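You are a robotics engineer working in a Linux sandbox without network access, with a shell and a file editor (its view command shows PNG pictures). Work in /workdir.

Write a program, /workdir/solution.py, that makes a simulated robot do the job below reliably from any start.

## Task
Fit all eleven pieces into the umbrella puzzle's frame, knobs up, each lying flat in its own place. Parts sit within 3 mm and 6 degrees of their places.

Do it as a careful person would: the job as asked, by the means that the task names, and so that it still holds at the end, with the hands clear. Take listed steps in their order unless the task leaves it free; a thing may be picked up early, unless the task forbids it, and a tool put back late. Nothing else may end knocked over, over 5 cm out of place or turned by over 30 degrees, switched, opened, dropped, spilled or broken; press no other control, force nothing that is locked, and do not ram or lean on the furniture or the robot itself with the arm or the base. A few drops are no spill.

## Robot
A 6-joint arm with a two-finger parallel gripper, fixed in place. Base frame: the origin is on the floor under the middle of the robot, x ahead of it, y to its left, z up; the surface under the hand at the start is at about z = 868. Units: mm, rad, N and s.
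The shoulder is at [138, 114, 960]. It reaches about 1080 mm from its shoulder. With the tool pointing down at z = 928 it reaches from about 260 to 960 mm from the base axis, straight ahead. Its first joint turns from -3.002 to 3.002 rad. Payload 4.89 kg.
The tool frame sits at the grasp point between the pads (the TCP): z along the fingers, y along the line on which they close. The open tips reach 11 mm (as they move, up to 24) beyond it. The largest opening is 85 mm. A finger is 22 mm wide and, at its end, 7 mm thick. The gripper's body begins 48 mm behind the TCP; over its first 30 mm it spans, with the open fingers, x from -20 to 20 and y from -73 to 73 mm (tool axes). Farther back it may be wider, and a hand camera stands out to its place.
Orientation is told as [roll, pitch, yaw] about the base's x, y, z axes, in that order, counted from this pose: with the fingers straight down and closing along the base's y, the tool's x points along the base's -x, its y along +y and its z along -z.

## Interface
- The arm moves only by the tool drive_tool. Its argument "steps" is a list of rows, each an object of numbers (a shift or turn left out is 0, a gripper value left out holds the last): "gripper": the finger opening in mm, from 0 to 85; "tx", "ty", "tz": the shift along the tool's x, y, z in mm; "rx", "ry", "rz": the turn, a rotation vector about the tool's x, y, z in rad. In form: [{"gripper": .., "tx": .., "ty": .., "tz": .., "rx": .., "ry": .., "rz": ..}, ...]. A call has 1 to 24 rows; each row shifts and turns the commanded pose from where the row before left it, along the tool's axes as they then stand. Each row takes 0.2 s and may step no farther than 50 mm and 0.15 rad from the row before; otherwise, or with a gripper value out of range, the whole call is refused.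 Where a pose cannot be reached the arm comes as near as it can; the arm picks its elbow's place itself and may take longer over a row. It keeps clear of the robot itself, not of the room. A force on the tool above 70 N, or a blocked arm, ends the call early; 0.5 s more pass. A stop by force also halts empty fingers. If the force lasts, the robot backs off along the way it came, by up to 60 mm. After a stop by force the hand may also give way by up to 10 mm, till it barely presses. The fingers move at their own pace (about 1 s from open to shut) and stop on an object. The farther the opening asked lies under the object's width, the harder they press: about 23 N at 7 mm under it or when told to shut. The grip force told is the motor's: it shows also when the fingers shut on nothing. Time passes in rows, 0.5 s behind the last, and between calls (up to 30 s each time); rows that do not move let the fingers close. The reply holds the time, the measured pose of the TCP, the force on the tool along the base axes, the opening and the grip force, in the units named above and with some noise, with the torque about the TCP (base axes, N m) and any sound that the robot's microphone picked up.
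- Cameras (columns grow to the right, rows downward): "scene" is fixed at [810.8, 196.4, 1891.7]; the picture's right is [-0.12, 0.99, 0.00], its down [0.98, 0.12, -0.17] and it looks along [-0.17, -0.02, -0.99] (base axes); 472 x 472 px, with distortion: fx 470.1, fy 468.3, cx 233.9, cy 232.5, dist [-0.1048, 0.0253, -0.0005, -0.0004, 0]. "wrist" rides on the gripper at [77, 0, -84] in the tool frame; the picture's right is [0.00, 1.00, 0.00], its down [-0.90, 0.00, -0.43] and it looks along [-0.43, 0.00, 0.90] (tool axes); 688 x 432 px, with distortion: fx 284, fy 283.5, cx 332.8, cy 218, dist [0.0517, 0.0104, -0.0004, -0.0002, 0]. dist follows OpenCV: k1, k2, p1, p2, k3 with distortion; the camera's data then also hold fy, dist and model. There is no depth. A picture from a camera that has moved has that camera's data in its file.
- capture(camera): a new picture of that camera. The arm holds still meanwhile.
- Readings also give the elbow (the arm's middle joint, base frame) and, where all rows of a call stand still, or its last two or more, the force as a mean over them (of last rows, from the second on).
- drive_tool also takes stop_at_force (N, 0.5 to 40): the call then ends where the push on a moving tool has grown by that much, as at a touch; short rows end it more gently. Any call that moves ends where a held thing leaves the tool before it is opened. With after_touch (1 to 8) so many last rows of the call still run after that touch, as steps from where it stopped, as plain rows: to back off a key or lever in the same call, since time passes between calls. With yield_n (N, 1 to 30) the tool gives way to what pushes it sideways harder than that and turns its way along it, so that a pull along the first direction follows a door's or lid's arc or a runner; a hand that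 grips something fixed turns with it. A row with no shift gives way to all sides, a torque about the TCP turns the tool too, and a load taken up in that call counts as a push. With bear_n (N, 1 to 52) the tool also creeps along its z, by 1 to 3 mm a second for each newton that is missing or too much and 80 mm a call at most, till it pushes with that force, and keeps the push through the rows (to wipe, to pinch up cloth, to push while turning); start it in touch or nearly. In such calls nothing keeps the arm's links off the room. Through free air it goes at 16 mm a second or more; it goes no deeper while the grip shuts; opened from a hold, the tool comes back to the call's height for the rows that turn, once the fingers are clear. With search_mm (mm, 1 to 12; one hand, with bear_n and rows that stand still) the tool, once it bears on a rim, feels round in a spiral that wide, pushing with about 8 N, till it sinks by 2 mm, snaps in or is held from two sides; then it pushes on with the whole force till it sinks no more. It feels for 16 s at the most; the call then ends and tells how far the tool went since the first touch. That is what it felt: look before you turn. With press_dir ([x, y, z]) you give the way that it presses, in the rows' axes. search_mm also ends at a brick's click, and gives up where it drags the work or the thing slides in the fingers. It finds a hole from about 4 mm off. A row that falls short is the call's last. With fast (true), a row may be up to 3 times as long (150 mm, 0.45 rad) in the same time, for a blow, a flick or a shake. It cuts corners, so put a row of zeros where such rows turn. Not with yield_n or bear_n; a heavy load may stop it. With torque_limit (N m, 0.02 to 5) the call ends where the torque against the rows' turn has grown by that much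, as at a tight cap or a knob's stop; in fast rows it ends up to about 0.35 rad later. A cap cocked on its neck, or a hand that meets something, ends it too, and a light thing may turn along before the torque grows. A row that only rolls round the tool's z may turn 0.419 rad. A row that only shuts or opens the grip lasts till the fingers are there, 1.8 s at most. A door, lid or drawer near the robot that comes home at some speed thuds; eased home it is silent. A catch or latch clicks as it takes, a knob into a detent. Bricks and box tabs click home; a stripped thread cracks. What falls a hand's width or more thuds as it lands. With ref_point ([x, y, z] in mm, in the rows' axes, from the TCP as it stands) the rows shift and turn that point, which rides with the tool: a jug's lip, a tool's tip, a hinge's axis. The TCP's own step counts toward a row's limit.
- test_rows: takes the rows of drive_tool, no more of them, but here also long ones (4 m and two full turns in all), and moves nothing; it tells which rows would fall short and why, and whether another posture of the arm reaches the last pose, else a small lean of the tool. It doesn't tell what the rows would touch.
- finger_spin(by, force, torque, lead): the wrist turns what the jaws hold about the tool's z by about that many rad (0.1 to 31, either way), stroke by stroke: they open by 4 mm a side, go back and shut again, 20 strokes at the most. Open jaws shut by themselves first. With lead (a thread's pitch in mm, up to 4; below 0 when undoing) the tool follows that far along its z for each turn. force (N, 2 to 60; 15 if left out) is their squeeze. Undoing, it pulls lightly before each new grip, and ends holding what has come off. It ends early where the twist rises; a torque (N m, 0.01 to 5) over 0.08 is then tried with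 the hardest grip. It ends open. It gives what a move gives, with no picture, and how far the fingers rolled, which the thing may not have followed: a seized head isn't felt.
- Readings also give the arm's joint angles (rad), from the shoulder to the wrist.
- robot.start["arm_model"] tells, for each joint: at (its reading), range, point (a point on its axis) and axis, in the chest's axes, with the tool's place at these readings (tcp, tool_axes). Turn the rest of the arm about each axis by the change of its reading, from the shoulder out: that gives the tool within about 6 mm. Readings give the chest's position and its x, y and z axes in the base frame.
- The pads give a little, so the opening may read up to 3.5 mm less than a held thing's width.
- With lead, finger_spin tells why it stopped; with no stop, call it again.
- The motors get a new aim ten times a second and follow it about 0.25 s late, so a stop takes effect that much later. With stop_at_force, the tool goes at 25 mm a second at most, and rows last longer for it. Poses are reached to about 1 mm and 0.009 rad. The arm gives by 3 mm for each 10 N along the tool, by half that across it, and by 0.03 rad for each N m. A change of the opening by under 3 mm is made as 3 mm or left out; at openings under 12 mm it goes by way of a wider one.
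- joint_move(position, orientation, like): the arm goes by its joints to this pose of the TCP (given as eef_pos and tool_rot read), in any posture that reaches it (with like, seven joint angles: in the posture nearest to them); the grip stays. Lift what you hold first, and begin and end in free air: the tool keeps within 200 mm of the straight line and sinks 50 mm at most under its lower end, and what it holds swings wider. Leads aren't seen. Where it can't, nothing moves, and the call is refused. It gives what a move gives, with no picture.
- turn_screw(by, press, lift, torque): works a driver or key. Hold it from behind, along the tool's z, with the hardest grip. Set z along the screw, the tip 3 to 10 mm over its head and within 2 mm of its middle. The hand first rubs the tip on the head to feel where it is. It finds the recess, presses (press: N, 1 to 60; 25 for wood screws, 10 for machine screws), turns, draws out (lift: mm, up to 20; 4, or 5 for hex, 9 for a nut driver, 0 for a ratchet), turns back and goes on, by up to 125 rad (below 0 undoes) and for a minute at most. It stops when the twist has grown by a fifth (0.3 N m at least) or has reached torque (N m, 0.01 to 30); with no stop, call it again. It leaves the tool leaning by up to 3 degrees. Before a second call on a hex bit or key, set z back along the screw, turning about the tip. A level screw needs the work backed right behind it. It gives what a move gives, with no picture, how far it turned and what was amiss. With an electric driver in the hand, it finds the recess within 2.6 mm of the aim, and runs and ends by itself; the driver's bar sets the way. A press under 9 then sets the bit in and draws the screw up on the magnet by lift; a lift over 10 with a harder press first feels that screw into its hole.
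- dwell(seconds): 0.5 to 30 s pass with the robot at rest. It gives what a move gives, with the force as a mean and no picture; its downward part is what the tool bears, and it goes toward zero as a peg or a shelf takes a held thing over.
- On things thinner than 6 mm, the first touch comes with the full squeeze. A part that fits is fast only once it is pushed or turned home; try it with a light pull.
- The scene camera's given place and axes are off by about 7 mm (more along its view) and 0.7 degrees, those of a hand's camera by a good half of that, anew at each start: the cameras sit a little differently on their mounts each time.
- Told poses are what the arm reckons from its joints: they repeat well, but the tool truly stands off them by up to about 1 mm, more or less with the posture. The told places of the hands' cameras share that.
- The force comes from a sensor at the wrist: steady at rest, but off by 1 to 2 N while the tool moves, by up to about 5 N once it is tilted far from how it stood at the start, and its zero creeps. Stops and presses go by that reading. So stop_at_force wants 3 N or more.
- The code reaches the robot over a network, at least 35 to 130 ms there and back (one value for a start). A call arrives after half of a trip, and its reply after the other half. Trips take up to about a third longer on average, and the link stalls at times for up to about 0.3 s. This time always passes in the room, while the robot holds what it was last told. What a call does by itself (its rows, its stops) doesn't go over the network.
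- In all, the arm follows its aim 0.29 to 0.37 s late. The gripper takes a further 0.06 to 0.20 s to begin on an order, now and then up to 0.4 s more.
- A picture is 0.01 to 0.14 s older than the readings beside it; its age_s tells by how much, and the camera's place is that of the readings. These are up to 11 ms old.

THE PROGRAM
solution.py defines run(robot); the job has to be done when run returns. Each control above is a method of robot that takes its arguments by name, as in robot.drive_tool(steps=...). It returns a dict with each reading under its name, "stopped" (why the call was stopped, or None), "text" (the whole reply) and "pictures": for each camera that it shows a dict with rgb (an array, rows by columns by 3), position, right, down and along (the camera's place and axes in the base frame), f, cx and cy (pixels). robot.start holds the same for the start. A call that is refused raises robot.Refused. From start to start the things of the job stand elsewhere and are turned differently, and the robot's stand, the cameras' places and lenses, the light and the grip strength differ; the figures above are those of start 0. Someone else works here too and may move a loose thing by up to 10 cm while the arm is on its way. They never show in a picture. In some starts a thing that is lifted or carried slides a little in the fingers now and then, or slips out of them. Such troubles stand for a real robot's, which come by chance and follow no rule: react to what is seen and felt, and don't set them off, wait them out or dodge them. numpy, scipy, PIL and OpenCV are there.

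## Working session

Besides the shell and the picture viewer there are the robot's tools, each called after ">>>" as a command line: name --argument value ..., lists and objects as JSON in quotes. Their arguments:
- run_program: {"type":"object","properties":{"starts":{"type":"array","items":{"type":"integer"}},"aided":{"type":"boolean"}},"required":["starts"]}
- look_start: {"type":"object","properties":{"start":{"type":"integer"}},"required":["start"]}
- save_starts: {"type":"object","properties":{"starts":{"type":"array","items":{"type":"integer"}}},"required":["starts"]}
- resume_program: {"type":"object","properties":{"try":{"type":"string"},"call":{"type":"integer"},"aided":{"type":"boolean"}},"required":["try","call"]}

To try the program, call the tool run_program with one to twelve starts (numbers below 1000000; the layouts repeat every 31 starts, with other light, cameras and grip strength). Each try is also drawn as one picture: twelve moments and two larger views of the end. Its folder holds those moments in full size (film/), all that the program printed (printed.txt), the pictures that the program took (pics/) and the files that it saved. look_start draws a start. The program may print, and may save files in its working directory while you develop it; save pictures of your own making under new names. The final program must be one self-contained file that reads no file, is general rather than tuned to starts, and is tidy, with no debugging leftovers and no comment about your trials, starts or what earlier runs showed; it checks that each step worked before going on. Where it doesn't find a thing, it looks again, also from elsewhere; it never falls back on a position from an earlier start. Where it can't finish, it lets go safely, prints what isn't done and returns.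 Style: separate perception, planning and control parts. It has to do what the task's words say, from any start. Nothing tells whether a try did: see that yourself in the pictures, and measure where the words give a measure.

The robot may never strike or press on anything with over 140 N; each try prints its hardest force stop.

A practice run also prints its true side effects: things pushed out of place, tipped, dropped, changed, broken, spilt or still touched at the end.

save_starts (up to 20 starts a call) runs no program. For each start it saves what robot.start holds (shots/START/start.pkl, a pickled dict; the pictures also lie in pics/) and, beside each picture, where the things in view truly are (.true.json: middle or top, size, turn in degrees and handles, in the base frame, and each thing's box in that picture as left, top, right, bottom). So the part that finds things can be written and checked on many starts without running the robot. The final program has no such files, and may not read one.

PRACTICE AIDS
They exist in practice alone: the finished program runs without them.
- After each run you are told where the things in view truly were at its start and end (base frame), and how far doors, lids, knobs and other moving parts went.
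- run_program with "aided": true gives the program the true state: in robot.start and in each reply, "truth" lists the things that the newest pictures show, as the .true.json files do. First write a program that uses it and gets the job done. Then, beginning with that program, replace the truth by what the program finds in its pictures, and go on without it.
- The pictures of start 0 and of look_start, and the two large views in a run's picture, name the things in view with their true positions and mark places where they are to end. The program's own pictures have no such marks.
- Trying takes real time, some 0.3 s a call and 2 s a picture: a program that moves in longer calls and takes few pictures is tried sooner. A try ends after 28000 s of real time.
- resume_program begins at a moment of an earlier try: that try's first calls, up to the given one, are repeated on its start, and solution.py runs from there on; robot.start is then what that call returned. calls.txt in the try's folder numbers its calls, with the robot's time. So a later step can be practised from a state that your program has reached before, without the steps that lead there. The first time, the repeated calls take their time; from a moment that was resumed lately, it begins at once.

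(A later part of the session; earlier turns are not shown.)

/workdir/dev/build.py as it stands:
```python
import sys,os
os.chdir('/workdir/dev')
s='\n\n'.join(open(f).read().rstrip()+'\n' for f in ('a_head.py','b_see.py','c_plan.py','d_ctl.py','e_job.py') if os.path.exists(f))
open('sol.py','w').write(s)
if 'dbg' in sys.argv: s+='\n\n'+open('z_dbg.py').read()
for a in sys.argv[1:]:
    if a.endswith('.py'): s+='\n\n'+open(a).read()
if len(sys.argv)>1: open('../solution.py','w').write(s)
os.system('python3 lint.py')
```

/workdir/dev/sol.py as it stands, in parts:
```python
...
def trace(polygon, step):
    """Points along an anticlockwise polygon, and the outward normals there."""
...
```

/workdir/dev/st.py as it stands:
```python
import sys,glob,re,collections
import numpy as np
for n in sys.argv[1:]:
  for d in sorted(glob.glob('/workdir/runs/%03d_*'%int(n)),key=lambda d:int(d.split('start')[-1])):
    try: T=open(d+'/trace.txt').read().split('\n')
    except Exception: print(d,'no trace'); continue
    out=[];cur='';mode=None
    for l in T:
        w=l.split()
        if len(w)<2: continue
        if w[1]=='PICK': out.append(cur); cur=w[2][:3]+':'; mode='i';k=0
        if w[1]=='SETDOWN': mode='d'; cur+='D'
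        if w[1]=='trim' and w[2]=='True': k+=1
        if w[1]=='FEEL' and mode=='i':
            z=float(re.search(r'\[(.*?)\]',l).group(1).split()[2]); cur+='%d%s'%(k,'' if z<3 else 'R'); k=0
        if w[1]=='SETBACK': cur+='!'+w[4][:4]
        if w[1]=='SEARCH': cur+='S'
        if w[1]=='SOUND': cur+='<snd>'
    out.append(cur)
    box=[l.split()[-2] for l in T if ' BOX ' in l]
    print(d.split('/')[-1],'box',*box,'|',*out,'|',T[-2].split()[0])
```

>>> run_program --starts '[2029,2004]' --aided true

```text
start 2029: the program ran to its end; ended at 597 s after 358 calls; force stops 0; side effects: none; picture: runs/027_start2029/film.png
truly, at the start (base frame, mm): puzzle frame middle [907.0, 44.0, 875.0], turned -105.0 degrees; canopy piece middle [805.0, -192.0, 880.0], turned -89.0 degrees; canopy piece middle [960.0, 240.0, 880.0], turned 86.0 degrees; canopy piece middle [601.0, 59.0, 880.0], turned 9.0 degrees; canopy piece middle [619.0, 276.0, 880.0], turned -167.0 degrees; canopy piece middle [781.0, 250.0, 880.0], turned -9.0 degrees; handle piece middle [977.0, -217.0, 880.0], turned 161.0 degrees; cloud piece middle [696.0, 239.0, 880.0], turned -164.0 degrees; cloud piece middle [671.0, -148.0, 880.0], turned 42.0 degrees; large raindrop piece middle [684.0, -59.0, 880.0], turned -9.0 degrees; medium raindrop piece middle [711.0, 94.0, 880.0], turned 69.0 degrees; small raindrop piece middle [638.0, -233.0, 880.0], turned 74.0 degrees
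truly, at the end (base frame, mm): puzzle frame middle [907.0, 44.0, 875.0], turned -105.0 degrees; canopy piece middle [971.0, 107.0, 889.0], turned -105.0 degrees; canopy piece middle [964.0, 91.0, 889.0], turned -105.0 degrees; canopy piece middle [953.0, 65.0, 889.0], turned -105.0 degrees; canopy piece middle [949.0, 37.0, 889.0], turned -105.0 degrees; canopy piece middle [948.0, 19.0, 889.0], turned -105.0 degrees; handle piece middle [883.0, 103.0, 889.0], turned -105.0 degrees; cloud piece middle [847.0, 23.0, 889.0], turned -105.0 degrees; cloud piece middle [833.0, -20.0, 889.0], turned -105.0 degrees; large raindrop piece middle [934.0, -52.0, 889.0], turned -106.0 degrees; medium raindrop piece middle [882.0, -23.0, 889.0], turned -104.0 degrees; small raindrop piece middle [903.0, 136.0, 889.0], turned -105.0 degrees
truly, parts that move: first bench drawer slides from 0 (shut) to 360 (open) mm: 0 at the start, 0 to 0 on the way, 0 at the end; second bench drawer slides from 0 (shut) to 360 (open) mm: 0 at the start, 0 to 0 on the way, 0 at the end
All eleven pieces lie in place.

start 2004: the program ran to its end; ended at 581 s after 343 calls; force stops 0; side effects: none; picture: runs/027_start2004/film.png
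truly, at the start (base frame, mm): puzzle frame middle [796.0, 22.0, 875.0], turned -92.0 degrees; canopy piece middle [705.0, -214.0, 880.0], turned -154.0 degrees; canopy piece middle [970.0, 235.0, 880.0], turned -9.0 degrees; canopy piece middle [578.0, 9.0, 880.0], turned 119.0 degrees; canopy piece middle [831.0, 203.0, 880.0], turned -20.0 degrees; canopy piece middle [567.0, 226.0, 880.0], turned -64.0 degrees; handle piece middle [804.0, -208.0, 880.0], turned -8.0 degrees; cloud piece middle [618.0, 100.0, 880.0], turned 139.0 degrees; cloud piece middle [561.0, -326.0, 880.0], turned 113.0 degrees; large raindrop piece middle [585.0, -177.0, 880.0], turned 174.0 degrees; medium raindrop piece middle [732.0, 208.0, 880.0], turned 157.0 degrees; small raindrop piece middle [944.0, -69.0, 880.0], turned 24.0 degrees; open cardboard box middle [817.0, -522.0, 988.0], turned -87.0 degrees
truly, at the end (base frame, mm): puzzle frame middle [796.0, 22.0, 875.0], turned -92.0 degrees; canopy piece middle [844.0, 98.0, 889.0], turned -92.0 degrees; canopy piece middle [840.0, 81.0, 889.0], turned -92.0 degrees; canopy piece middle [836.0, 53.0, 889.0], turned -92.0 degrees; canopy piece middle [839.0, 25.0, 889.0], turned -92.0 degrees; canopy piece middle [840.0, 7.0, 889.0], turned -92.0 degrees; handle piece middle [759.0, 73.0, 889.0], turned -92.0 degrees; cloud piece middle [742.0, -12.0, 889.0], turned -93.0 degrees; cloud piece middle [738.0, -57.0, 889.0], turned -92.0 degrees; large raindrop piece middle [843.0, -66.0, 889.0], turned -92.0 degrees; medium raindrop piece middle [786.0, -49.0, 889.0], turned -92.0 degrees; small raindrop piece middle [771.0, 111.0, 889.0], turned -92.0 degrees
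truly, parts that move: first bench drawer slides from 0 (shut) to 360 (open) mm: 0 at the start, 0 to 0 on the way, 0 at the end; second bench drawer slides from 0 (shut) to 360 (open) mm: 0 at the start, 0 to 0 on the way, 0 at the end
medium raindrop: it has slipped out of the fingers
All eleven pieces lie in place.
```

```bash
cd /workdir/dev && python3 st.py 27 && python3 build.py dbg
```

```text
027_start2004 box 0.85 0.85 |  red:4S ora:2S yel:0 gre:2 pur:2 han:2S whi:1 gre:0 lar:0 med:!slipS med:2 sma:4 | 343
027_start2029 box 0.87 0.89 |  red:5S ora:D ora:8S yel:0 gre:1 pur:0 han:1S whi:1R2 gre:2 lar:2 med:1 sma:4 | 358
lint done 1782
```

>>> run_program --starts '[2023,2060,28,2025,2006,2073,2085,2043,2051,26,37,16]' --aided true

```text
start 2023: the program ran to its end; ended at 493 s after 279 calls; force stops 0; side effects: none; picture: runs/028_start2023/film.png
truly, at the start (base frame, mm): puzzle frame middle [785.0, 125.0, 875.0], turned -90.0 degrees; canopy piece middle [676.0, -41.0, 880.0], turned -91.0 degrees; canopy piece middle [804.0, 329.0, 880.0], turned -76.0 degrees; canopy piece middle [669.0, 308.0, 880.0], turned -34.0 degrees; canopy piece middle [583.0, 333.0, 880.0], turned -152.0 degrees; canopy piece middle [951.0, 346.0, 880.0], turned -125.0 degrees; handle piece middle [1000.0, 40.0, 880.0], turned -158.0 degrees; cloud piece middle [629.0, 170.0, 880.0], turned 75.0 degrees; cloud piece middle [586.0, -26.0, 880.0], turned 74.0 degrees; large raindrop piece middle [801.0, -118.0, 880.0], turned 16.0 degrees; medium raindrop piece middle [712.0, 389.0, 880.0], turned -83.0 degrees; small raindrop piece middle [613.0, -170.0, 880.0], turned 156.0 degrees
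truly, at the end (base frame, mm): puzzle frame middle [785.0, 125.0, 875.0], turned -90.0 degrees; canopy piece middle [830.0, 202.0, 889.0], turned -91.0 degrees; canopy piece middle [827.0, 185.0, 889.0], turned -90.0 degrees; canopy piece middle [824.0, 157.0, 889.0], turned -90.0 degrees; canopy piece middle [827.0, 128.0, 889.0], turned -90.0 degrees; canopy piece middle [830.0, 111.0, 889.0], turned -90.0 degrees; handle piece middle [746.0, 175.0, 889.0], turned -90.0 degrees; cloud piece middle [732.0, 88.0, 889.0], turned -90.0 degrees; cloud piece middle [730.0, 44.0, 889.0], turned -90.0 degrees; large raindrop piece middle [836.0, 39.0, 889.0], turned -90.0 degrees; medium raindrop piece middle [778.0, 54.0, 889.0], turned -90.0 degrees; small raindrop piece middle [757.0, 213.0, 889.0], turned -89.0 degrees
white cloud: it has shifted in the fingers
All eleven pieces lie in place.

start 2060: the program ran to its end; ended at 529 s after 277 calls; force stops 0; side effects: none; picture: runs/028_start2060/film.png
truly, at the start (base frame, mm): puzzle frame middle [907.0, 44.0, 875.0], turned -105.0 degrees; canopy piece middle [805.0, -192.0, 880.0], turned -89.0 degrees; canopy piece middle [960.0, 240.0, 880.0], turned 86.0 degrees; canopy piece middle [601.0, 59.0, 880.0], turned 9.0 degrees; canopy piece middle [619.0, 276.0, 880.0], turned -167.0 degrees; canopy piece middle [781.0, 250.0, 880.0], turned -9.0 degrees; handle piece middle [977.0, -217.0, 880.0], turned 161.0 degrees; cloud piece middle [696.0, 239.0, 880.0], turned -164.0 degrees; cloud piece middle [671.0, -148.0, 880.0], turned 42.0 degrees; large raindrop piece middle [684.0, -59.0, 880.0], turned -9.0 degrees; medium raindrop piece middle [711.0, 94.0, 880.0], turned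 69.0 degrees; small raindrop piece middle [638.0, -233.0, 880.0], turned 74.0 degrees
truly, at the end (base frame, mm): puzzle frame middle [907.0, 44.0, 875.0], turned -105.0 degrees; canopy piece middle [972.0, 107.0, 889.0], turned -105.0 degrees; canopy piece middle [964.0, 91.0, 889.0], turned -105.0 degrees; canopy piece middle [953.0, 64.0, 889.0], turned -105.0 degrees; canopy piece middle [949.0, 37.0, 889.0], turned -105.0 degrees; canopy piece middle [948.0, 19.0, 889.0], turned -105.0 degrees; handle piece middle [883.0, 103.0, 889.0], turned -104.0 degrees; cloud piece middle [847.0, 23.0, 889.0], turned -105.0 degrees; cloud piece middle [834.0, -20.0, 889.0], turned -105.0 degrees; large raindrop piece middle [934.0, -52.0, 889.0], turned -106.0 degrees; medium raindrop piece middle [882.0, -23.0, 889.0], turned -104.0 degrees; small raindrop piece middle [903.0, 136.0, 889.0], turned -105.0 degrees
truly, parts that move: first bench drawer slides from 0 (shut) to 360 (open) mm: 0 at the start, 0 to 0 on the way, 0 at the end
All eleven pieces lie in place.

start 28: the program ran to its end; ended at 497 s after 290 calls; force stops 0; side effects: none; picture: runs/028_start28/film.png
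truly, at the start (base frame, mm): puzzle frame middle [815.0, 95.0, 875.0], turned -93.0 degrees; canopy piece middle [1051.0, 96.0, 880.0], turned 28.0 degrees; canopy piece middle [971.0, 219.0, 880.0], turned 44.0 degrees; canopy piece middle [640.0, -163.0, 880.0], turned 148.0 degrees; canopy piece middle [656.0, 192.0, 880.0], turned -23.0 degrees; canopy piece middle [743.0, 295.0, 880.0], turned -61.0 degrees; handle piece middle [819.0, -107.0, 880.0], turned 115.0 degrees; cloud piece middle [659.0, -71.0, 880.0], turned -62.0 degrees; cloud piece middle [652.0, 94.0, 880.0], turned 17.0 degrees; large raindrop piece middle [719.0, -156.0, 880.0], turned 113.0 degrees; medium raindrop piece middle [952.0, 312.0, 880.0], turned -52.0 degrees; small raindrop piece middle [670.0, 3.0, 880.0], turned -124.0 degrees
truly, at the end (base frame, mm): puzzle frame middle [815.0, 95.0, 875.0], turned -93.0 degrees; canopy piece middle [865.0, 170.0, 889.0], turned -93.0 degrees; canopy piece middle [861.0, 153.0, 889.0], turned -93.0 degrees; canopy piece middle [856.0, 125.0, 889.0], turned -94.0 degrees; canopy piece middle [858.0, 96.0, 889.0], turned -93.0 degrees; canopy piece middle [860.0, 79.0, 889.0], turned -93.0 degrees; handle piece middle [779.0, 148.0, 889.0], turned -93.0 degrees; cloud piece middle [761.0, 62.0, 889.0], turned -93.0 degrees; cloud piece middle [756.0, 18.0, 889.0], turned -93.0 degrees; large raindrop piece middle [861.0, 6.0, 889.0], turned -93.0 degrees; medium raindrop piece middle [805.0, 24.0, 889.0], turned -93.0 degrees; small raindrop piece middle [792.0, 184.0, 889.0], turned -93.0 degrees
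large raindrop: it has slipped out of the fingers
All eleven pieces lie in place.

start 2025: the program ran to its end; ended at 577 s after 342 calls; force stops 0; side effects: none; picture: runs/028_start2025/film.png
truly, at the start (base frame, mm): puzzle frame middle [797.0, 28.0, 875.0], turned -88.0 degrees; canopy piece middle [677.0, -222.0, 880.0], turned -69.0 degrees; canopy piece middle [1005.0, 242.0, 880.0], turned -89.0 degrees; canopy piece middle [649.0, 56.0, 880.0], turned 172.0 degrees; canopy piece middle [600.0, 260.0, 880.0], turned -106.0 degrees; canopy piece middle [713.0, 205.0, 880.0], turned 86.0 degrees; handle piece middle [895.0, -158.0, 880.0], turned -60.0 degrees; cloud piece middle [577.0, 170.0, 880.0], turned -151.0 degrees; cloud piece middle [573.0, -1.0, 880.0], turned 115.0 degrees; large raindrop piece middle [795.0, -200.0, 880.0], turned 96.0 degrees; medium raindrop piece middle [733.0, 270.0, 880.0], turned 172.0 degrees; small raindrop piece middle [894.0, -243.0, 880.0], turned -128.0 degrees
truly, at the end (base frame, mm): puzzle frame middle [797.0, 28.0, 875.0], turned -88.0 degrees; canopy piece middle [840.0, 107.0, 889.0], turned -89.0 degrees; canopy piece middle [838.0, 89.0, 889.0], turned -88.0 degrees; canopy piece middle [835.0, 61.0, 889.0], turned -88.0 degrees; canopy piece middle [840.0, 33.0, 889.0], turned -88.0 degrees; canopy piece middle [843.0, 15.0, 889.0], turned -88.0 degrees; handle piece middle [757.0, 77.0, 889.0], turned -89.0 degrees; cloud piece middle [746.0, -10.0, 889.0], turned -89.0 degrees; cloud piece middle [745.0, -54.0, 889.0], turned -88.0 degrees; large raindrop piece middle [850.0, -56.0, 889.0], turned -88.0 degrees; medium raindrop piece middle [792.0, -43.0, 889.0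], turned -89.0 degrees; small raindrop piece middle [767.0, 115.0, 889.0], turned -88.0 degrees
truly, parts that move: first bench drawer slides from 0 (shut) to 360 (open) mm: 0 at the start, 0 to 0 on the way, 0 at the end
All eleven pieces lie in place.

start 2006: the program ran to its end; ended at 740 s after 398 calls; force stops 0; side effects: none; picture: runs/028_start2006/film.png
truly, at the start (base frame, mm): puzzle frame middle [885.0, 125.0, 875.0], turned -90.0 degrees; canopy piece middle [1058.0, -41.0, 880.0], turned -84.0 degrees; canopy piece middle [1048.0, 221.0, 880.0], turned 148.0 degrees; canopy piece middle [729.0, 107.0, 880.0], turned 83.0 degrees; canopy piece middle [669.0, 371.0, 880.0], turned 1.0 degrees; canopy piece middle [877.0, 313.0, 880.0], turned 46.0 degrees; handle piece middle [928.0, -50.0, 880.0], turned -97.0 degrees; cloud piece middle [702.0, 233.0, 880.0], turned 89.0 degrees; cloud piece middle [699.0, -138.0, 880.0], turned -175.0 degrees; large raindrop piece middle [715.0, 31.0, 880.0], turned 9.0 degrees; medium raindrop piece middle [740.0, 360.0, 880.0], turned 156.0 degrees; small raindrop piece middle [879.0, -159.0, 880.0], turned 72.0 degrees
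truly, at the end (base frame, mm): puzzle frame middle [885.0, 125.0, 875.0], turned -90.0 degrees; canopy piece middle [930.0, 202.0, 889.0], turned -90.0 degrees; canopy piece middle [928.0, 185.0, 889.0], turned -89.0 degrees; canopy piece middle [924.0, 157.0, 889.0], turned -90.0 degrees; canopy piece middle [928.0, 129.0, 889.0], turned -89.0 degrees; canopy piece middle [931.0, 111.0, 889.0], turned -90.0 degrees; handle piece middle [846.0, 175.0, 889.0], turned -90.0 degrees; cloud piece middle [832.0, 88.0, 889.0], turned -90.0 degrees; cloud piece middle [830.0, 44.0, 889.0], turned -90.0 degrees; large raindrop piece middle [936.0, 39.0, 889.0], turned -90.0 degrees; medium raindrop piece middle [878.0, 54.0, 889.0], turned -91.0 degrees; small raindrop piece middle [857.0, 213.0, 889.0], turned -89.0 degrees
truly, parts that move: first bench drawer slides from 0 (shut) to 360 (open) mm: 0 at the start, 0 to 0 on the way, 0 at the end
red panel: it has slipped out of the fingers
purple panel: it has slipped out of the fingers
purple panel: it has shifted in the fingers
large raindrop: it has shifted in the fingers
All eleven pieces lie in place.

start 2073: the program ran to its end; ended at 511 s after 304 calls; force stops 0; side effects: none; picture: runs/028_start2073/film.png
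truly, at the start (base frame, mm): puzzle frame middle [799.0, 184.0, 875.0], turned -10.0 degrees; canopy piece middle [531.0, -98.0, 880.0], turned 105.0 degrees; canopy piece middle [813.0, 396.0, 880.0], turned 60.0 degrees; canopy piece middle [621.0, 31.0, 880.0], turned 10.0 degrees; canopy piece middle [575.0, 434.0, 880.0], turned -59.0 degrees; canopy piece middle [708.0, 404.0, 880.0], turned 93.0 degrees; handle piece middle [742.0, 10.0, 880.0], turned -76.0 degrees; cloud piece middle [602.0, 203.0, 880.0], turned -120.0 degrees; cloud piece middle [885.0, -8.0, 880.0], turned 19.0 degrees; large raindrop piece middle [548.0, 31.0, 880.0], turned 156.0 degrees; medium raindrop piece middle [510.0, 315.0, 880.0], turned -112.0 degrees; small raindrop piece middle [810.0, -95.0, 880.0], turned -65.0 degrees
truly, at the end (base frame, mm): puzzle frame middle [799.0, 184.0, 875.0], turned -10.0 degrees; canopy piece middle [731.0, 242.0, 889.0], turned -9.0 degrees; canopy piece middle [747.0, 237.0, 889.0], turned -9.0 degrees; canopy piece middle [775.0, 228.0, 889.0], turned -9.0 degrees; canopy piece middle [803.0, 227.0, 889.0], turned -9.0 degrees; canopy piece middle [820.0, 227.0, 889.0], turned -9.0 degrees; handle piece middle [744.0, 155.0, 889.0], turned -10.0 degrees; cloud piece middle [827.0, 126.0, 889.0], turned -10.0 degrees; cloud piece middle [870.0, 117.0, 889.0], turned -9.0 degrees; large raindrop piece middle [893.0, 220.0, 889.0], turned -10.0 degrees; medium raindrop piece middle [869.0, 166.0, 889.0], turned -9.0 degrees; small raindrop piece middle [709.0, 171.0, 889.0], turned -9.0 degrees
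truly, parts that move: first bench drawer slides from 0 (shut) to 360 (open) mm: 0 at the start, 0 to 0 on the way, 0 at the end
All eleven pieces lie in place.

start 2085: the program ran to its end; ended at 471 s after 275 calls; force stops 0; side effects: none; picture: runs/028_start2085/film.png
truly, at the start (base frame, mm): puzzle frame middle [785.0, 125.0, 875.0], turned -90.0 degrees; canopy piece middle [676.0, -41.0, 880.0], turned -91.0 degrees; canopy piece middle [804.0, 329.0, 880.0], turned -76.0 degrees; canopy piece middle [669.0, 308.0, 880.0], turned -34.0 degrees; canopy piece middle [583.0, 333.0, 880.0], turned -152.0 degrees; canopy piece middle [951.0, 346.0, 880.0], turned -125.0 degrees; handle piece middle [1000.0, 40.0, 880.0], turned -158.0 degrees; cloud piece middle [629.0, 171.0, 880.0], turned 75.0 degrees; cloud piece middle [586.0, -26.0, 880.0], turned 74.0 degrees; large raindrop piece middle [801.0, -118.0, 880.0], turned 16.0 degrees; medium raindrop piece middle [712.0, 389.0, 880.0], turned -83.0 degrees; small raindrop piece middle [613.0, -170.0, 880.0], turned 156.0 degrees; open cardboard box middle [817.0, -422.0, 988.0], turned -87.0 degrees
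truly, at the end (base frame, mm): puzzle frame middle [785.0, 125.0, 875.0], turned -90.0 degrees; canopy piece middle [831.0, 203.0, 889.0], turned -90.0 degrees; canopy piece middle [827.0, 185.0, 889.0], turned -90.0 degrees; canopy piece middle [824.0, 157.0, 889.0], turned -90.0 degrees; canopy piece middle [828.0, 128.0, 889.0], turned -90.0 degrees; canopy piece middle [830.0, 111.0, 889.0], turned -90.0 degrees; handle piece middle [747.0, 175.0, 889.0], turned -90.0 degrees; cloud piece middle [732.0, 89.0, 889.0], turned -90.0 degrees; cloud piece middle [730.0, 44.0, 889.0], turned -90.0 degrees; large raindrop piece middle [835.0, 39.0, 889.0], turned -90.0 degrees; medium raindrop piece middle [777.0, 54.0, 889.0], turned -90.0 degrees; small raindrop piece middle [757.0, 212.0, 889.0], turned -90.0 degrees
All eleven pieces lie in place.

start 2043: the program ran to its end; ended at 476 s after 265 calls; force stops 0; side effects: none; picture: runs/028_start2043/film.png
truly, at the start (base frame, mm): puzzle frame middle [815.0, 95.0, 875.0], turned -93.0 degrees; canopy piece middle [1051.0, 96.0, 880.0], turned 28.0 degrees; canopy piece middle [971.0, 219.0, 880.0], turned 44.0 degrees; canopy piece middle [640.0, -163.0, 880.0], turned 148.0 degrees; canopy piece middle [656.0, 192.0, 880.0], turned -23.0 degrees; canopy piece middle [743.0, 295.0, 880.0], turned -61.0 degrees; handle piece middle [819.0, -107.0, 880.0], turned 115.0 degrees; cloud piece middle [659.0, -71.0, 880.0], turned -62.0 degrees; cloud piece middle [652.0, 94.0, 880.0], turned 17.0 degrees; large raindrop piece middle [719.0, -156.0, 880.0], turned 113.0 degrees; medium raindrop piece middle [952.0, 312.0, 880.0], turned -52.0 degrees; small raindrop piece middle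 [670.0, 3.0, 880.0], turned -124.0 degrees
truly, at the end (base frame, mm): puzzle frame middle [815.0, 95.0, 875.0], turned -93.0 degrees; canopy piece middle [864.0, 170.0, 889.0], turned -93.0 degrees; canopy piece middle [861.0, 154.0, 889.0], turned -93.0 degrees; canopy piece middle [856.0, 126.0, 889.0], turned -93.0 degrees; canopy piece middle [858.0, 97.0, 889.0], turned -93.0 degrees; canopy piece middle [860.0, 80.0, 889.0], turned -93.0 degrees; handle piece middle [779.0, 147.0, 889.0], turned -93.0 degrees; cloud piece middle [761.0, 62.0, 889.0], turned -94.0 degrees; cloud piece middle [757.0, 17.0, 889.0], turned -93.0 degrees; large raindrop piece middle [861.0, 7.0, 889.0], turned -94.0 degrees; medium raindrop piece middle [804.0, 24.0, 889.0], turned -92.0 degrees; small raindrop piece middle [792.0, 185.0, 889.0], turned -93.0 degrees
All eleven pieces lie in place.

start 2051: the program ran to its end; ended at 466 s after 268 calls; force stops 0; side effects: none; picture: runs/028_start2051/film.png
truly, at the start (base frame, mm): puzzle frame middle [748.0, 29.0, 875.0], turned -2.0 degrees; canopy piece middle [660.0, -186.0, 880.0], turned 161.0 degrees; canopy piece middle [539.0, 79.0, 880.0], turned 152.0 degrees; canopy piece middle [640.0, 196.0, 880.0], turned -176.0 degrees; canopy piece middle [515.0, 221.0, 880.0], turned -152.0 degrees; canopy piece middle [833.0, 206.0, 880.0], turned -108.0 degrees; handle piece middle [837.0, -207.0, 880.0], turned 60.0 degrees; cloud piece middle [537.0, -30.0, 880.0], turned -36.0 degrees; cloud piece middle [541.0, -132.0, 880.0], turned 61.0 degrees; large raindrop piece middle [629.0, -307.0, 880.0], turned 123.0 degrees; medium raindrop piece middle [746.0, 204.0, 880.0], turned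 -4.0 degrees; small raindrop piece middle [744.0, -227.0, 880.0], turned -105.0 degrees
truly, at the end (base frame, mm): puzzle frame middle [748.0, 29.0, 875.0], turned -2.0 degrees; canopy piece middle [672.0, 78.0, 889.0], turned -2.0 degrees; canopy piece middle [689.0, 74.0, 889.0], turned -2.0 degrees; canopy piece middle [717.0, 69.0, 889.0], turned -2.0 degrees; canopy piece middle [746.0, 72.0, 889.0], turned -2.0 degrees; canopy piece middle [763.0, 74.0, 889.0], turned -2.0 degrees; handle piece middle [696.0, -8.0, 889.0], turned -2.0 degrees; cloud piece middle [782.0, -24.0, 889.0], turned -2.0 degrees; cloud piece middle [826.0, -29.0, 889.0], turned -2.0 degrees; large raindrop piece middle [836.0, 76.0, 889.0], turned -2.0 degrees; medium raindrop piece middle [818.0, 20.0, 889.0], turned -2.0 degrees; small raindrop piece middle [659.0, 5.0, 889.0], turned -2.0 degrees
All eleven pieces lie in place.

start 26: the program ran to its end; ended at 505 s after 298 calls; force stops 0; side effects: none; picture: runs/028_start26/film.png
truly, at the start (base frame, mm): puzzle frame middle [785.0, 25.0, 875.0], turned -90.0 degrees; canopy piece middle [735.0, -236.0, 880.0], turned 49.0 degrees; canopy piece middle [946.0, 83.0, 880.0], turned -23.0 degrees; canopy piece middle [631.0, 56.0, 880.0], turned 89.0 degrees; canopy piece middle [608.0, 126.0, 880.0], turned -155.0 degrees; canopy piece middle [686.0, 262.0, 880.0], turned -89.0 degrees; handle piece middle [968.0, -35.0, 880.0], turned 180.0 degrees; cloud piece middle [584.0, 248.0, 880.0], turned -128.0 degrees; cloud piece middle [556.0, -206.0, 880.0], turned -106.0 degrees; large raindrop piece middle [613.0, -72.0, 880.0], turned 0.0 degrees; medium raindrop piece middle [794.0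, 269.0, 880.0], turned 13.0 degrees; small raindrop piece middle [814.0, -202.0, 880.0], turned 138.0 degrees
truly, at the end (base frame, mm): puzzle frame middle [785.0, 25.0, 875.0], turned -90.0 degrees; canopy piece middle [830.0, 102.0, 889.0], turned -90.0 degrees; canopy piece middle [827.0, 85.0, 889.0], turned -90.0 degrees; canopy piece middle [824.0, 57.0, 889.0], turned -90.0 degrees; canopy piece middle [828.0, 28.0, 889.0], turned -89.0 degrees; canopy piece middle [831.0, 11.0, 889.0], turned -90.0 degrees; handle piece middle [746.0, 75.0, 889.0], turned -90.0 degrees; cloud piece middle [732.0, -12.0, 889.0], turned -90.0 degrees; cloud piece middle [730.0, -57.0, 889.0], turned -90.0 degrees; large raindrop piece middle [835.0, -61.0, 889.0], turned -90.0 degrees; medium raindrop piece middle [778.0, -46.0, 889.0], turned -89.0 degrees; small raindrop piece middle [757.0, 112.0, 889.0], turned -90.0 degrees
red panel: it has slipped out of the fingers
All eleven pieces lie in place.

start 37: the program ran to its end; ended at 443 s after 282 calls; force stops 0; side effects: none; picture: runs/028_start37/film.png
truly, at the start (base frame, mm): puzzle frame middle [719.0, 79.0, 875.0], turned -90.0 degrees; canopy piece middle [678.0, -114.0, 880.0], turned -62.0 degrees; canopy piece middle [902.0, 169.0, 880.0], turned -3.0 degrees; canopy piece middle [777.0, -142.0, 880.0], turned 54.0 degrees; canopy piece middle [511.0, 29.0, 880.0], turned 159.0 degrees; canopy piece middle [713.0, 274.0, 880.0], turned -90.0 degrees; handle piece middle [936.0, -3.0, 880.0], turned -127.0 degrees; cloud piece middle [534.0, 122.0, 880.0], turned 134.0 degrees; cloud piece middle [678.0, -212.0, 880.0], turned -155.0 degrees; large raindrop piece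 middle [568.0, -162.0, 880.0], turned -152.0 degrees; medium raindrop piece middle [516.0, 214.0, 880.0], turned 66.0 degrees; small raindrop piece middle [604.0, -89.0, 880.0], turned -166.0 degrees
truly, at the end (base frame, mm): puzzle frame middle [719.0, 79.0, 875.0], turned -90.0 degrees; canopy piece middle [765.0, 156.0, 889.0], turned -90.0 degrees; canopy piece middle [762.0, 139.0, 889.0], turned -91.0 degrees; canopy piece middle [758.0, 111.0, 889.0], turned -90.0 degrees; canopy piece middle [762.0, 82.0, 889.0], turned -90.0 degrees; canopy piece middle [764.0, 65.0, 889.0], turned -90.0 degrees; handle piece middle [680.0, 128.0, 889.0], turned -90.0 degrees; cloud piece middle [666.0, 42.0, 889.0], turned -90.0 degrees; cloud piece middle [664.0, -2.0, 889.0], turned -90.0 degrees; large raindrop piece middle [770.0, -7.0, 889.0], turned -90.0 degrees; medium raindrop piece middle [712.0, 8.0, 889.0], turned -90.0 degrees; small raindrop piece middle [690.0, 167.0, 889.0], turned -89.0 degrees
truly, parts that move: first bench drawer slides from 0 (shut) to 360 (open) mm: 0 at the start, 0 to 0 on the way, 0 at the end
All eleven pieces lie in place.

start 16: the program ran to its end; ended at 474 s after 275 calls; force stops 0; side effects: none; picture: runs/028_start16/film.png
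truly, at the start (base frame, mm): puzzle frame middle [666.0, 38.0, 875.0], turned -43.0 degrees; canopy piece middle [715.0, -166.0, 880.0], turned -121.0 degrees; canopy piece middle [469.0, 77.0, 880.0], turned -62.0 degrees; canopy piece middle [533.0, -122.0, 880.0], turned 89.0 degrees; canopy piece middle [397.0, 33.0, 880.0], turned -153.0 degrees; canopy piece middle [530.0, 204.0, 880.0], turned 26.0 degrees; handle piece middle [874.0, 104.0, 880.0], turned -167.0 degrees; cloud piece middle [454.0, -51.0, 880.0], turned 37.0 degrees; cloud piece middle [840.0, -80.0, 880.0], turned 79.0 degrees; large raindrop piece middle [611.0, -201.0, 880.0], turned 36.0 degrees; medium raindrop piece middle [328.0, 75.0, 880.0], turned -140.0 degrees; small raindrop piece middle [709.0, -290.0, 880.0], turned -29.0 degrees
truly, at the end (base frame, mm): puzzle frame middle [666.0, 38.0, 875.0], turned -43.0 degrees; canopy piece middle [640.0, 125.0, 889.0], turned -43.0 degrees; canopy piece middle [651.0, 111.0, 889.0], turned -44.0 degrees; canopy piece middle [669.0, 89.0, 889.0], turned -43.0 degrees; canopy piece middle [692.0, 72.0, 889.0], turned -43.0 degrees; canopy piece middle [707.0, 63.0, 889.0], turned -43.0 degrees; handle piece middle [603.0, 44.0, 889.0], turned -43.0 degrees; cloud piece middle [657.0, -24.0, 889.0], turned -43.0 degrees; cloud piece middle [688.0, -57.0, 889.0], turned -44.0 degrees; large raindrop piece middle [764.0, 17.0, 889.0], turned -43.0 degrees; medium raindrop piece middle [713.0, -15.0, 889.0], turned -43.0 degrees; small raindrop piece middle [583.0, 78.0, 889.0], turned -43.0 degrees
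truly, parts that move: first bench drawer slides from 0 (shut) to 360 (open) mm: 0 at the start, 0 to 0 on the way, 0 at the end
All eleven pieces lie in place.
```

```bash
cd /workdir/dev && mkdir -p bak28 && cp [a-e]_*.py bak28/ && python3 st.py 28; cat > q7.py <<'E'
import glob,re
for d in sorted(glob.glob('/workdir/runs/0[12]*')):
    try: T=open(d+'/trace.txt').read().split('\n')
    except: continue
    for k,l in enumerate(T):
        if 'SETBACK it has slipped' in l or 'not between' in l or 'not where' in l:
            nxt=[m for m in T[k:k+14] if 'LOCATE' in m or 'FALLEN' in m][:2]
            print(d.split('/')[-1],l.strip()[:34],'|',' ; '.join(' '.join(m.split()[1:6])+' '+m[m.index('('):] for m in nxt if '(' in m)[:170])
E
python3 q7.py
```

```text
028_start16 box 0.94 0.92 |  pur:0 gre:1 yel:3 ora:1 red:4 han:0 gre:1 whi:2 lar:0 med:1 sma:1 | 275
028_start26 box 0.75 0.82 |  red:!slipS red:3 ora:1 yel:0 gre:0 pur:3 han:5 gre:1 whi:4 lar:1 med:0 sma:2 | 298
028_start28 box 0.91 0.94 |  red:2 ora:0 yel:0 gre:1 pur:1 han:1 whi:4 gre:0 lar:!slipS lar:2 med:1 sma:2 | 290
028_start37 box 0.82 0.81 |  red:3 ora:2 yel:3 gre:1 pur:0 han:2 whi:2 gre:0 lar:2 med:5 sma:2 | 282
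028_start2006 box 0.89 0.90 |  red:!slipS red:0D red:0 ora:D ora:1 yel:1 gre:4 pur:!slipS pur:!shifD pur:1R0 han:1 whi:1 gre:1 lar:!shifD lar:1 med:2 sma:D sma:4 | 398
028_start2023 box 0.94 0.96 |  red:1 ora:0 yel:1 gre:0 pur:1 han:0 whi:!shifD whi:0 gre:0 lar:0 med:2 sma:0 | 279
028_start2025 box 0.86 0.87 |  red:8R8R4 ora:D ora:0 yel:1 gre:0 pur:1 han:2R1 gre:3 whi:1 lar:2 med:1 sma:4 | 342
028_start2043 box 0.91 0.90 |  red:1 ora:0 yel:1 gre:0 pur:1 han:0 whi:1 gre:0 lar:3 med:2 sma:1 | 265
028_start2051 box 0.88 0.88 |  pur:0 gre:0 yel:1 ora:2 red:0 han:0 gre:3 whi:2 lar:1 med:3 sma:0 | 268
028_start2060 box 0.93 0.93 |  red:2 ora:D ora:0 yel:0 gre:0 pur:0 han:2 whi:2 gre:1 lar:0 med:3 sma:0 | 277
028_start2073 box 0.93 0.93 |  pur:2 gre:3 yel:0R2 ora:1 red:1 han:4 gre:3 whi:2 lar:1 med:0 sma:D sma:2R4 | 304
028_start2085 box 0.95 0.97 |  red:0 ora:2 yel:2 gre:2 pur:0 han:1 whi:1 gre:0 lar:0 med:0 sma:1R0R1 | 275
011_start16 367 SETBACK it is not where it was | LOCATE green panel 0.93 0.97 (690.1 71.7 885.2 y-44.1 t8.4) ; LOCATE green panel 0.93 0.97 (690.1 71.7 885.1 y-44.1 t8.4)
011_start16 375 SETBACK it is not where it was | LOCATE green panel 0.93 0.97 (690.1 71.7 885.1 y-44.1 t8.4)
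011_start16 383 SETBACK it is not where it was | LOCATE yellow panel 1.00 0.96 (614.4 3.0 889.3 y-131.5 t0.5)
011_start16 987 SETBACK it is not where it was | LOCATE small raindrop 0.43 0.80 (134.2 49.1 897.1 y142.4 t5.8) ; LOCATE small raindrop 0.43 0.84 (166.2 85.2 900.7 y45.2 t15.0)
011_start6 106 SETBACK it is not where it was | LOCATE yellow panel 0.90 1.00 (756.5 110.1 882.2 y-90.0 t2.1)
011_start7 496 SETBACK it is not where it was | LOCATE grey cloud 0.23 0.99 (819.7 183.7 882.8 y-116.3 t3.5) ; LOCATE grey cloud 0.32 1.00 (880.5 274.4 883.2 y-179.7 t0.7)
013_start16 45 SETBACK it has slipped out of t | LOCATE purple panel 0.97 0.94 (666.6 95.2 887.3 y-26.1 t14.8)
013_start16 186 SETBACK it has slipped out of  | LOCATE handle 1.00 0.93 [-0.38 (854.3 104.2 874.6 y-170.4 t0.1)
013_start4 298 SETBACK it is not where it was | LOCATE small raindrop 0.98 0.89 (419.4 -754.3 873.7 y174.3 t1.3)
013_start7 326 SETBACK it is not where it was | LOCATE small raindrop 0.93 0.90 (1005.4 6.5 873.7 y17.3 t1.9)
014_start11 238 SETBACK it has slipped out of  | LOCATE large raindrop 1.00 0.95 (912.0 4.7 888.7 y-77.8 t0.3)
014_start11 300 SETBACK it has slipped out of  | LOCATE small raindrop 0.99 0.90 (694.6 -24.6 874.5 y-164.1 t0.1)
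014_start14 315 SETBACK it has slipped out of  | 
014_start9 85 SETBACK it has slipped out of t | 
014_start9 188 SETBACK it has slipped out of  | LOCATE handle 1.00 0.93 [0.68 (575.9 190.8 874.4 y17.7 t0.1)
015_start12 376 SETBACK it is not where it was | LOCATE large raindrop 0.68 0.90 (621.8 -69.9 873.9 y16.4 t0.3) ; FALLEN large raindrop 0.82 (621.9 (621.9 -71.1 873.0 y20.1 t2.4)
015_start12 395 SETBACK it is not where it was | LOCATE large raindrop 0.68 0.87 (621.7 -69.8 874.2 y16.1 t0.6) ; FALLEN large raindrop 0.81 (620.8 (620.8 -71.1 873.5 y26.1 t0.8)
015_start12 413 SETBACK it is not where it was | LOCATE large raindrop 0.68 0.88 (621.6 -69.8 873.8 y16.3 t0.5) ; FALLEN large raindrop 0.82 (621.3 (621.3 -71.3 873.1 y21.1 t2.3)
015_start12 431 SETBACK it is not where it was | LOCATE large raindrop 0.68 0.86 (621.5 -69.9 873.6 y16.3 t0.7) ; FALLEN large raindrop 0.82 (621.1 (621.1 -71.3 873.0 y20.7 t2.3)
015_start12 449 SETBACK it is not where it was | LOCATE large raindrop 0.68 0.87 (621.7 -69.9 874.4 y15.8 t0.7) ; FALLEN large raindrop 0.82 (621.3 (621.3 -71.4 873.0 y23.2 t1.3)
015_start12 467 SETBACK it is not where it was | LOCATE large raindrop 0.68 0.87 (621.4 -69.9 873.3 y16.4 t0.3) ; FALLEN large raindrop 0.81 (620.8 (620.8 -71.3 873.4 y25.9 t1.7)
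015_start12 485 SETBACK it is not where it was | LOCATE large raindrop 0.68 0.86 (621.8 -69.9 874.4 y15.8 t0.8) ; FALLEN large raindrop 0.81 (620.8 (620.8 -71.1 873.3 y25.4 t1.6)
015_start12 503 SETBACK it is not where it was | LOCATE large raindrop 0.69 0.86 (621.7 -69.8 874.0 y16.1 t0.4) ; FALLEN large raindrop 0.81 (621.1 (621.1 -71.2 873.4 y26.4 t1.5)
015_start12 521 SETBACK it is not where it was | LOCATE medium raindrop 0.99 0.92 (732.4 30.7 889.4 y145.8 t0.5)
015_start5 56 SETBACK it has slipped out of t | LOCATE purple panel 0.97 1.00 (767.5 72.8 889.1 y-11.9 t0.2)
015_start8 664 SETBACK it has slipped out of  | LOCATE grey cloud 0.98 0.97 (605.2 -19.6 874.4 y84.0 t0.1)
016_start15 33 SETBACK it is not where it was | LOCATE red panel 0.98 0.95 (815.2 -104.5 874.5 y13.2 t0.2)
016_start15 82 SETBACK the frame was not where | LOCATE red panel 0.99 0.83 (931.6 38.0 883.1 y171.6 t0.2)
016_start15 126 SETBACK the frame was not wher | LOCATE red panel 0.99 0.81 (931.9 37.8 883.0 y171.5 t0.1) ; LOCATE orange panel 1.00 0.96 (908.1 43.9 883.1 y170.7 t0.7)
016_start15 223 SETBACK it is not where it was | LOCATE red panel 0.98 0.95 (931.3 38.2 883.1 y171.5 t0.9) ; LOCATE orange panel 0.99 0.93 (907.6 44.3 883.0 y170.5 t0.1)
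016_start15 260 SETBACK it is not where it was | LOCATE red panel 0.98 0.83 (931.8 37.8 883.0 y171.5 t0.1) ; LOCATE orange panel 1.00 0.92 (908.0 44.0 883.1 y170.6 t0.3)
016_start15 311 SETBACK it is not where it was | LOCATE red panel 0.99 0.89 (931.7 37.6 883.1 y171.6 t0.2) ; LOCATE orange panel 1.00 0.91 (908.0 43.7 883.2 y170.5 t0.2)
016_start15 345 SETBACK it is not where it was | LOCATE red panel 0.98 0.89 (931.1 38.0 883.3 y171.4 t0.5) ; LOCATE orange panel 0.99 0.89 (907.4 44.1 883.2 y170.4 t0.2)
016_start17 33 SETBACK it is not where it was | LOCATE red panel 0.98 0.97 (541.5 -79.1 873.3 y-39.0 t0.8)
016_start17 94 SETBACK the frame was not where | LOCATE red panel 0.98 0.76 (954.6 7.0 882.0 y177.7 t1.0) ; LOCATE orange panel 0.99 0.95 (929.8 9.9 882.0 y177.8 t0.7)
016_start17 137 SETBACK the frame was not wher | LOCATE red panel 0.98 0.97 (954.0 7.2 882.0 y177.8 t0.7) ; LOCATE orange panel 0.99 0.98 (929.3 10.1 881.9 y177.8 t0.2)
016_start17 224 SETBACK the frame was not wher | LOCATE red panel 0.96 0.73 (954.3 7.2 882.1 y177.9 t1.2) ; LOCATE orange panel 1.00 0.89 (929.6 10.0 882.0 y177.9 t0.6)
016_start17 269 SETBACK the frame was not wher | LOCATE red panel 0.98 0.97 (954.4 7.2 882.1 y177.7 t1.2) ; LOCATE orange panel 0.99 1.00 (929.7 10.2 882.0 y177.8 t0.6)
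016_start17 302 SETBACK it is not where it was | LOCATE red panel 0.98 0.97 (954.0 7.4 882.2 y177.8 t0.9) ; LOCATE orange panel 0.99 0.99 (929.4 10.3 882.0 y177.9 t0.3)
016_start17 364 SETBACK it is not where it was | LOCATE red panel 0.98 0.74 (954.5 6.8 881.8 y177.7 t0.1) ; LOCATE orange panel 1.00 0.88 (929.8 9.7 881.9 y177.9 t0.2)
016_start18 56 SETBACK it is not where it was | LOCATE purple panel 0.98 0.96 (787.5 346.1 883.6 y-6.8 t0.2) ; LOCATE green panel 0.99 0.83 (571.5 462.9 875.1 y68.2 t0.5)
016_start18 88 SETBACK it is not where it was | LOCATE purple panel 0.98 0.91 (787.5 346.1 883.5 y-6.9 t0.4) ; LOCATE green panel 0.99 0.95 (762.5 346.9 883.6 y-6.2 t0.6)
016_start18 171 SETBACK the frame was not wher | LOCATE purple panel 0.98 0.93 (787.7 346.6 883.5 y-6.9 t0.5) ; LOCATE green panel 0.99 0.94 (762.6 347.5 883.6 y-6.1 t0.6)
016_start18 214 SETBACK it is not where it was | LOCATE purple panel 0.97 0.93 (787.7 346.3 883.6 y-6.9 t0.5) ; LOCATE green panel 0.99 0.93 (762.7 347.1 883.6 y-6.1 t0.6)
016_start18 254 SETBACK it is not where it was | LOCATE purple panel 0.98 0.93 (787.5 346.1 883.6 y-6.9 t0.6) ; LOCATE green panel 0.98 0.93 (762.5 347.0 883.6 y-6.1 t0.7)
016_start18 285 SETBACK it is not where it was | LOCATE purple panel 0.98 0.93 (787.1 346.6 883.6 y-6.8 t0.4) ; LOCATE green panel 0.98 0.91 (762.1 347.4 883.7 y-6.1 t0.5)
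016_start18 338 SETBACK it is not where it was | LOCATE purple panel 0.97 0.93 (787.1 346.6 883.7 y-6.7 t0.6) ; LOCATE green panel 0.99 0.92 (762.1 347.5 883.9 y-6.2 t0.3)
016_start19 56 SETBACK it is not where it was | LOCATE red panel 0.98 0.89 (764.2 233.7 883.4 y-87.2 t2.5) ; LOCATE orange panel 0.99 0.98 (836.3 366.5 875.3 y-118.1 t1.1)
016_start19 86 SETBACK it is not where it was | LOCATE red panel 0.95 0.77 (763.9 232.7 883.7 y-87.0 t1.5) ; LOCATE orange panel 0.98 0.87 (763.1 208.5 883.3 y-86.9 t1.5)
016_start19 166 SETBACK the frame was not wher | LOCATE red panel 0.96 0.81 (764.6 232.7 883.5 y-87.3 t1.6) ; LOCATE orange panel 1.00 0.92 (763.1 208.7 883.0 y-87.0 t0.6)
016_start19 205 SETBACK it is not where it was | LOCATE red panel 0.99 0.85 (764.2 233.3 883.1 y-87.2 t0.6) ; LOCATE orange panel 1.00 0.89 (762.9 209.1 883.1 y-86.9 t0.3)
016_start19 239 SETBACK it is not where it was | LOCATE red panel 0.94 0.77 (764.2 232.8 883.5 y-87.0 t1.3) ; LOCATE orange panel 0.98 0.86 (763.1 208.7 883.1 y-87.0 t0.7)
016_start19 269 SETBACK it is not where it was | LOCATE red panel 0.99 0.88 (764.0 233.6 883.2 y-87.1 t1.3) ; LOCATE orange panel 1.00 0.97 (762.8 209.4 883.1 y-86.9 t0.6)
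016_start19 327 SETBACK it is not where it was | LOCATE red panel 0.98 0.93 (764.4 233.4 883.2 y-87.1 t1.3) ; LOCATE orange panel 0.98 0.94 (763.2 209.2 883.1 y-86.9 t0.2)
017_start1115 190 SETBACK it has slipped out of  | LOCATE red panel 0.99 0.74 (1007.5 134.5 883.1 y171.7 t1.0) ; LOCATE orange panel 1.00 0.91 (983.3 140.5 882.9 y171.8 t0.3)
017_start1115 260 SETBACK it has slipped out of  | LOCATE red panel 0.99 0.75 (1007.5 134.3 883.2 y171.7 t0.8) ; LOCATE orange panel 1.00 0.90 (983.4 140.2 883.0 y171.7 t0.3)
017_start426 86 SETBACK it has slipped out of t | LOCATE red panel 0.99 0.85 (867.4 194.1 882.4 y-86.2 t0.1) ; LOCATE orange panel 1.00 0.96 (866.1 170.1 882.3 y-86.5 t0.5)
017_start520 265 SETBACK it has slipped out of  | LOCATE red panel 0.98 0.94 (935.7 22.5 882.7 y-178.3 t0.2) ; LOCATE orange panel 0.99 0.96 (911.9 24.0 882.8 y-178.4 t0.4)
017_start739 38 SETBACK it has slipped out of t | LOCATE red panel 0.99 0.97 (746.3 -216.7 873.5 y26.0 t0.1)
017_start739 110 SETBACK it has slipped out of  | LOCATE red panel 0.96 0.76 (828.1 108.4 882.6 y-90.1 t0.6) ; LOCATE orange panel 0.98 0.94 (825.8 84.8 882.5 y-89.8 t0.7)
018_start113 301 SETBACK the frame was not wher | LOCATE red panel 0.87 0.79 (841.8 103.4 882.3 y-92.7 t0.0) ; LOCATE orange panel 0.94 0.89 (838.4 79.3 882.3 y-92.6 t0.0)
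018_start426 72 SETBACK it has slipped out of t | LOCATE red panel 0.99 0.86 (867.3 193.4 882.2 y-86.6 t0.0) ; LOCATE orange panel 0.97 0.97 (777.6 202.6 888.0 y-161.2 t0.6)
018_start426 198 SETBACK it has slipped out of  | LOCATE red panel 0.95 0.89 (867.7 193.5 882.2 y-86.5 t0.0) ; LOCATE orange panel 0.98 0.88 (867.2 169.3 882.2 y-86.9 t0.0)
018_start927 67 SETBACK it has slipped out of t | LOCATE red panel 0.99 0.84 (862.3 175.3 882.7 y-93.6 t0.0) ; LOCATE orange panel 1.00 0.98 (771.4 152.9 889.5 y177.3 t0.3)
018_start927 293 SETBACK it has slipped out of  | LOCATE red panel 0.99 0.81 (862.3 175.4 882.7 y-93.6 t0.0) ; LOCATE orange panel 1.00 0.94 (857.5 151.4 882.8 y-93.5 t0.0)
026_start2062 186 SETBACK it has slipped out of  | LOCATE purple panel 0.97 0.94 (709.2 56.6 882.1 y-42.9 t0.0) ; LOCATE green panel 0.99 0.94 (689.6 72.0 882.1 y-43.1 t0.0)
026_start2070 152 SETBACK it has slipped out of  | LOCATE red panel 0.99 0.87 (936.3 22.3 882.4 y-178.7 t0.0) ; LOCATE orange panel 1.00 0.99 (912.0 24.1 882.4 y-178.9 t0.0)
026_start2092 305 SETBACK it has slipped out of  | LOCATE red panel 0.97 0.90 (932.0 37.9 882.5 y171.3 t0.0) ; LOCATE orange panel 0.98 0.90 (908.3 44.2 882.5 y171.3 t0.0)
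027_start2004 275 SETBACK it has slipped out of  | LOCATE red panel 0.96 0.68 (841.2 104.3 883.0 y-92.4 t0.0) ; LOCATE orange panel 0.98 0.86 (838.4 80.4 883.0 y-92.5 t0.0)
028_start2006 38 SETBACK it has slipped out of t | LOCATE red panel 0.98 0.57 (996.2 105.5 885.8 y-79.2 t15.0)
028_start2006 168 SETBACK it has slipped out of  | LOCATE red panel 0.99 0.87 (928.8 208.0 883.4 y-89.8 t0.0) ; LOCATE orange panel 1.00 1.00 (926.7 183.3 883.4 y-89.2 t0.0)
028_start26 36 SETBACK it has slipped out of t | LOCATE red panel 0.98 0.95 (733.4 -242.8 874.0 y42.9 t0.0)
028_start28 206 SETBACK it has slipped out of  | LOCATE red panel 0.98 0.87 (863.2 176.2 881.8 y-93.0 t0.0) ; LOCATE orange panel 0.98 0.90 (859.8 152.5 881.8 y-93.0 t0.0)
```

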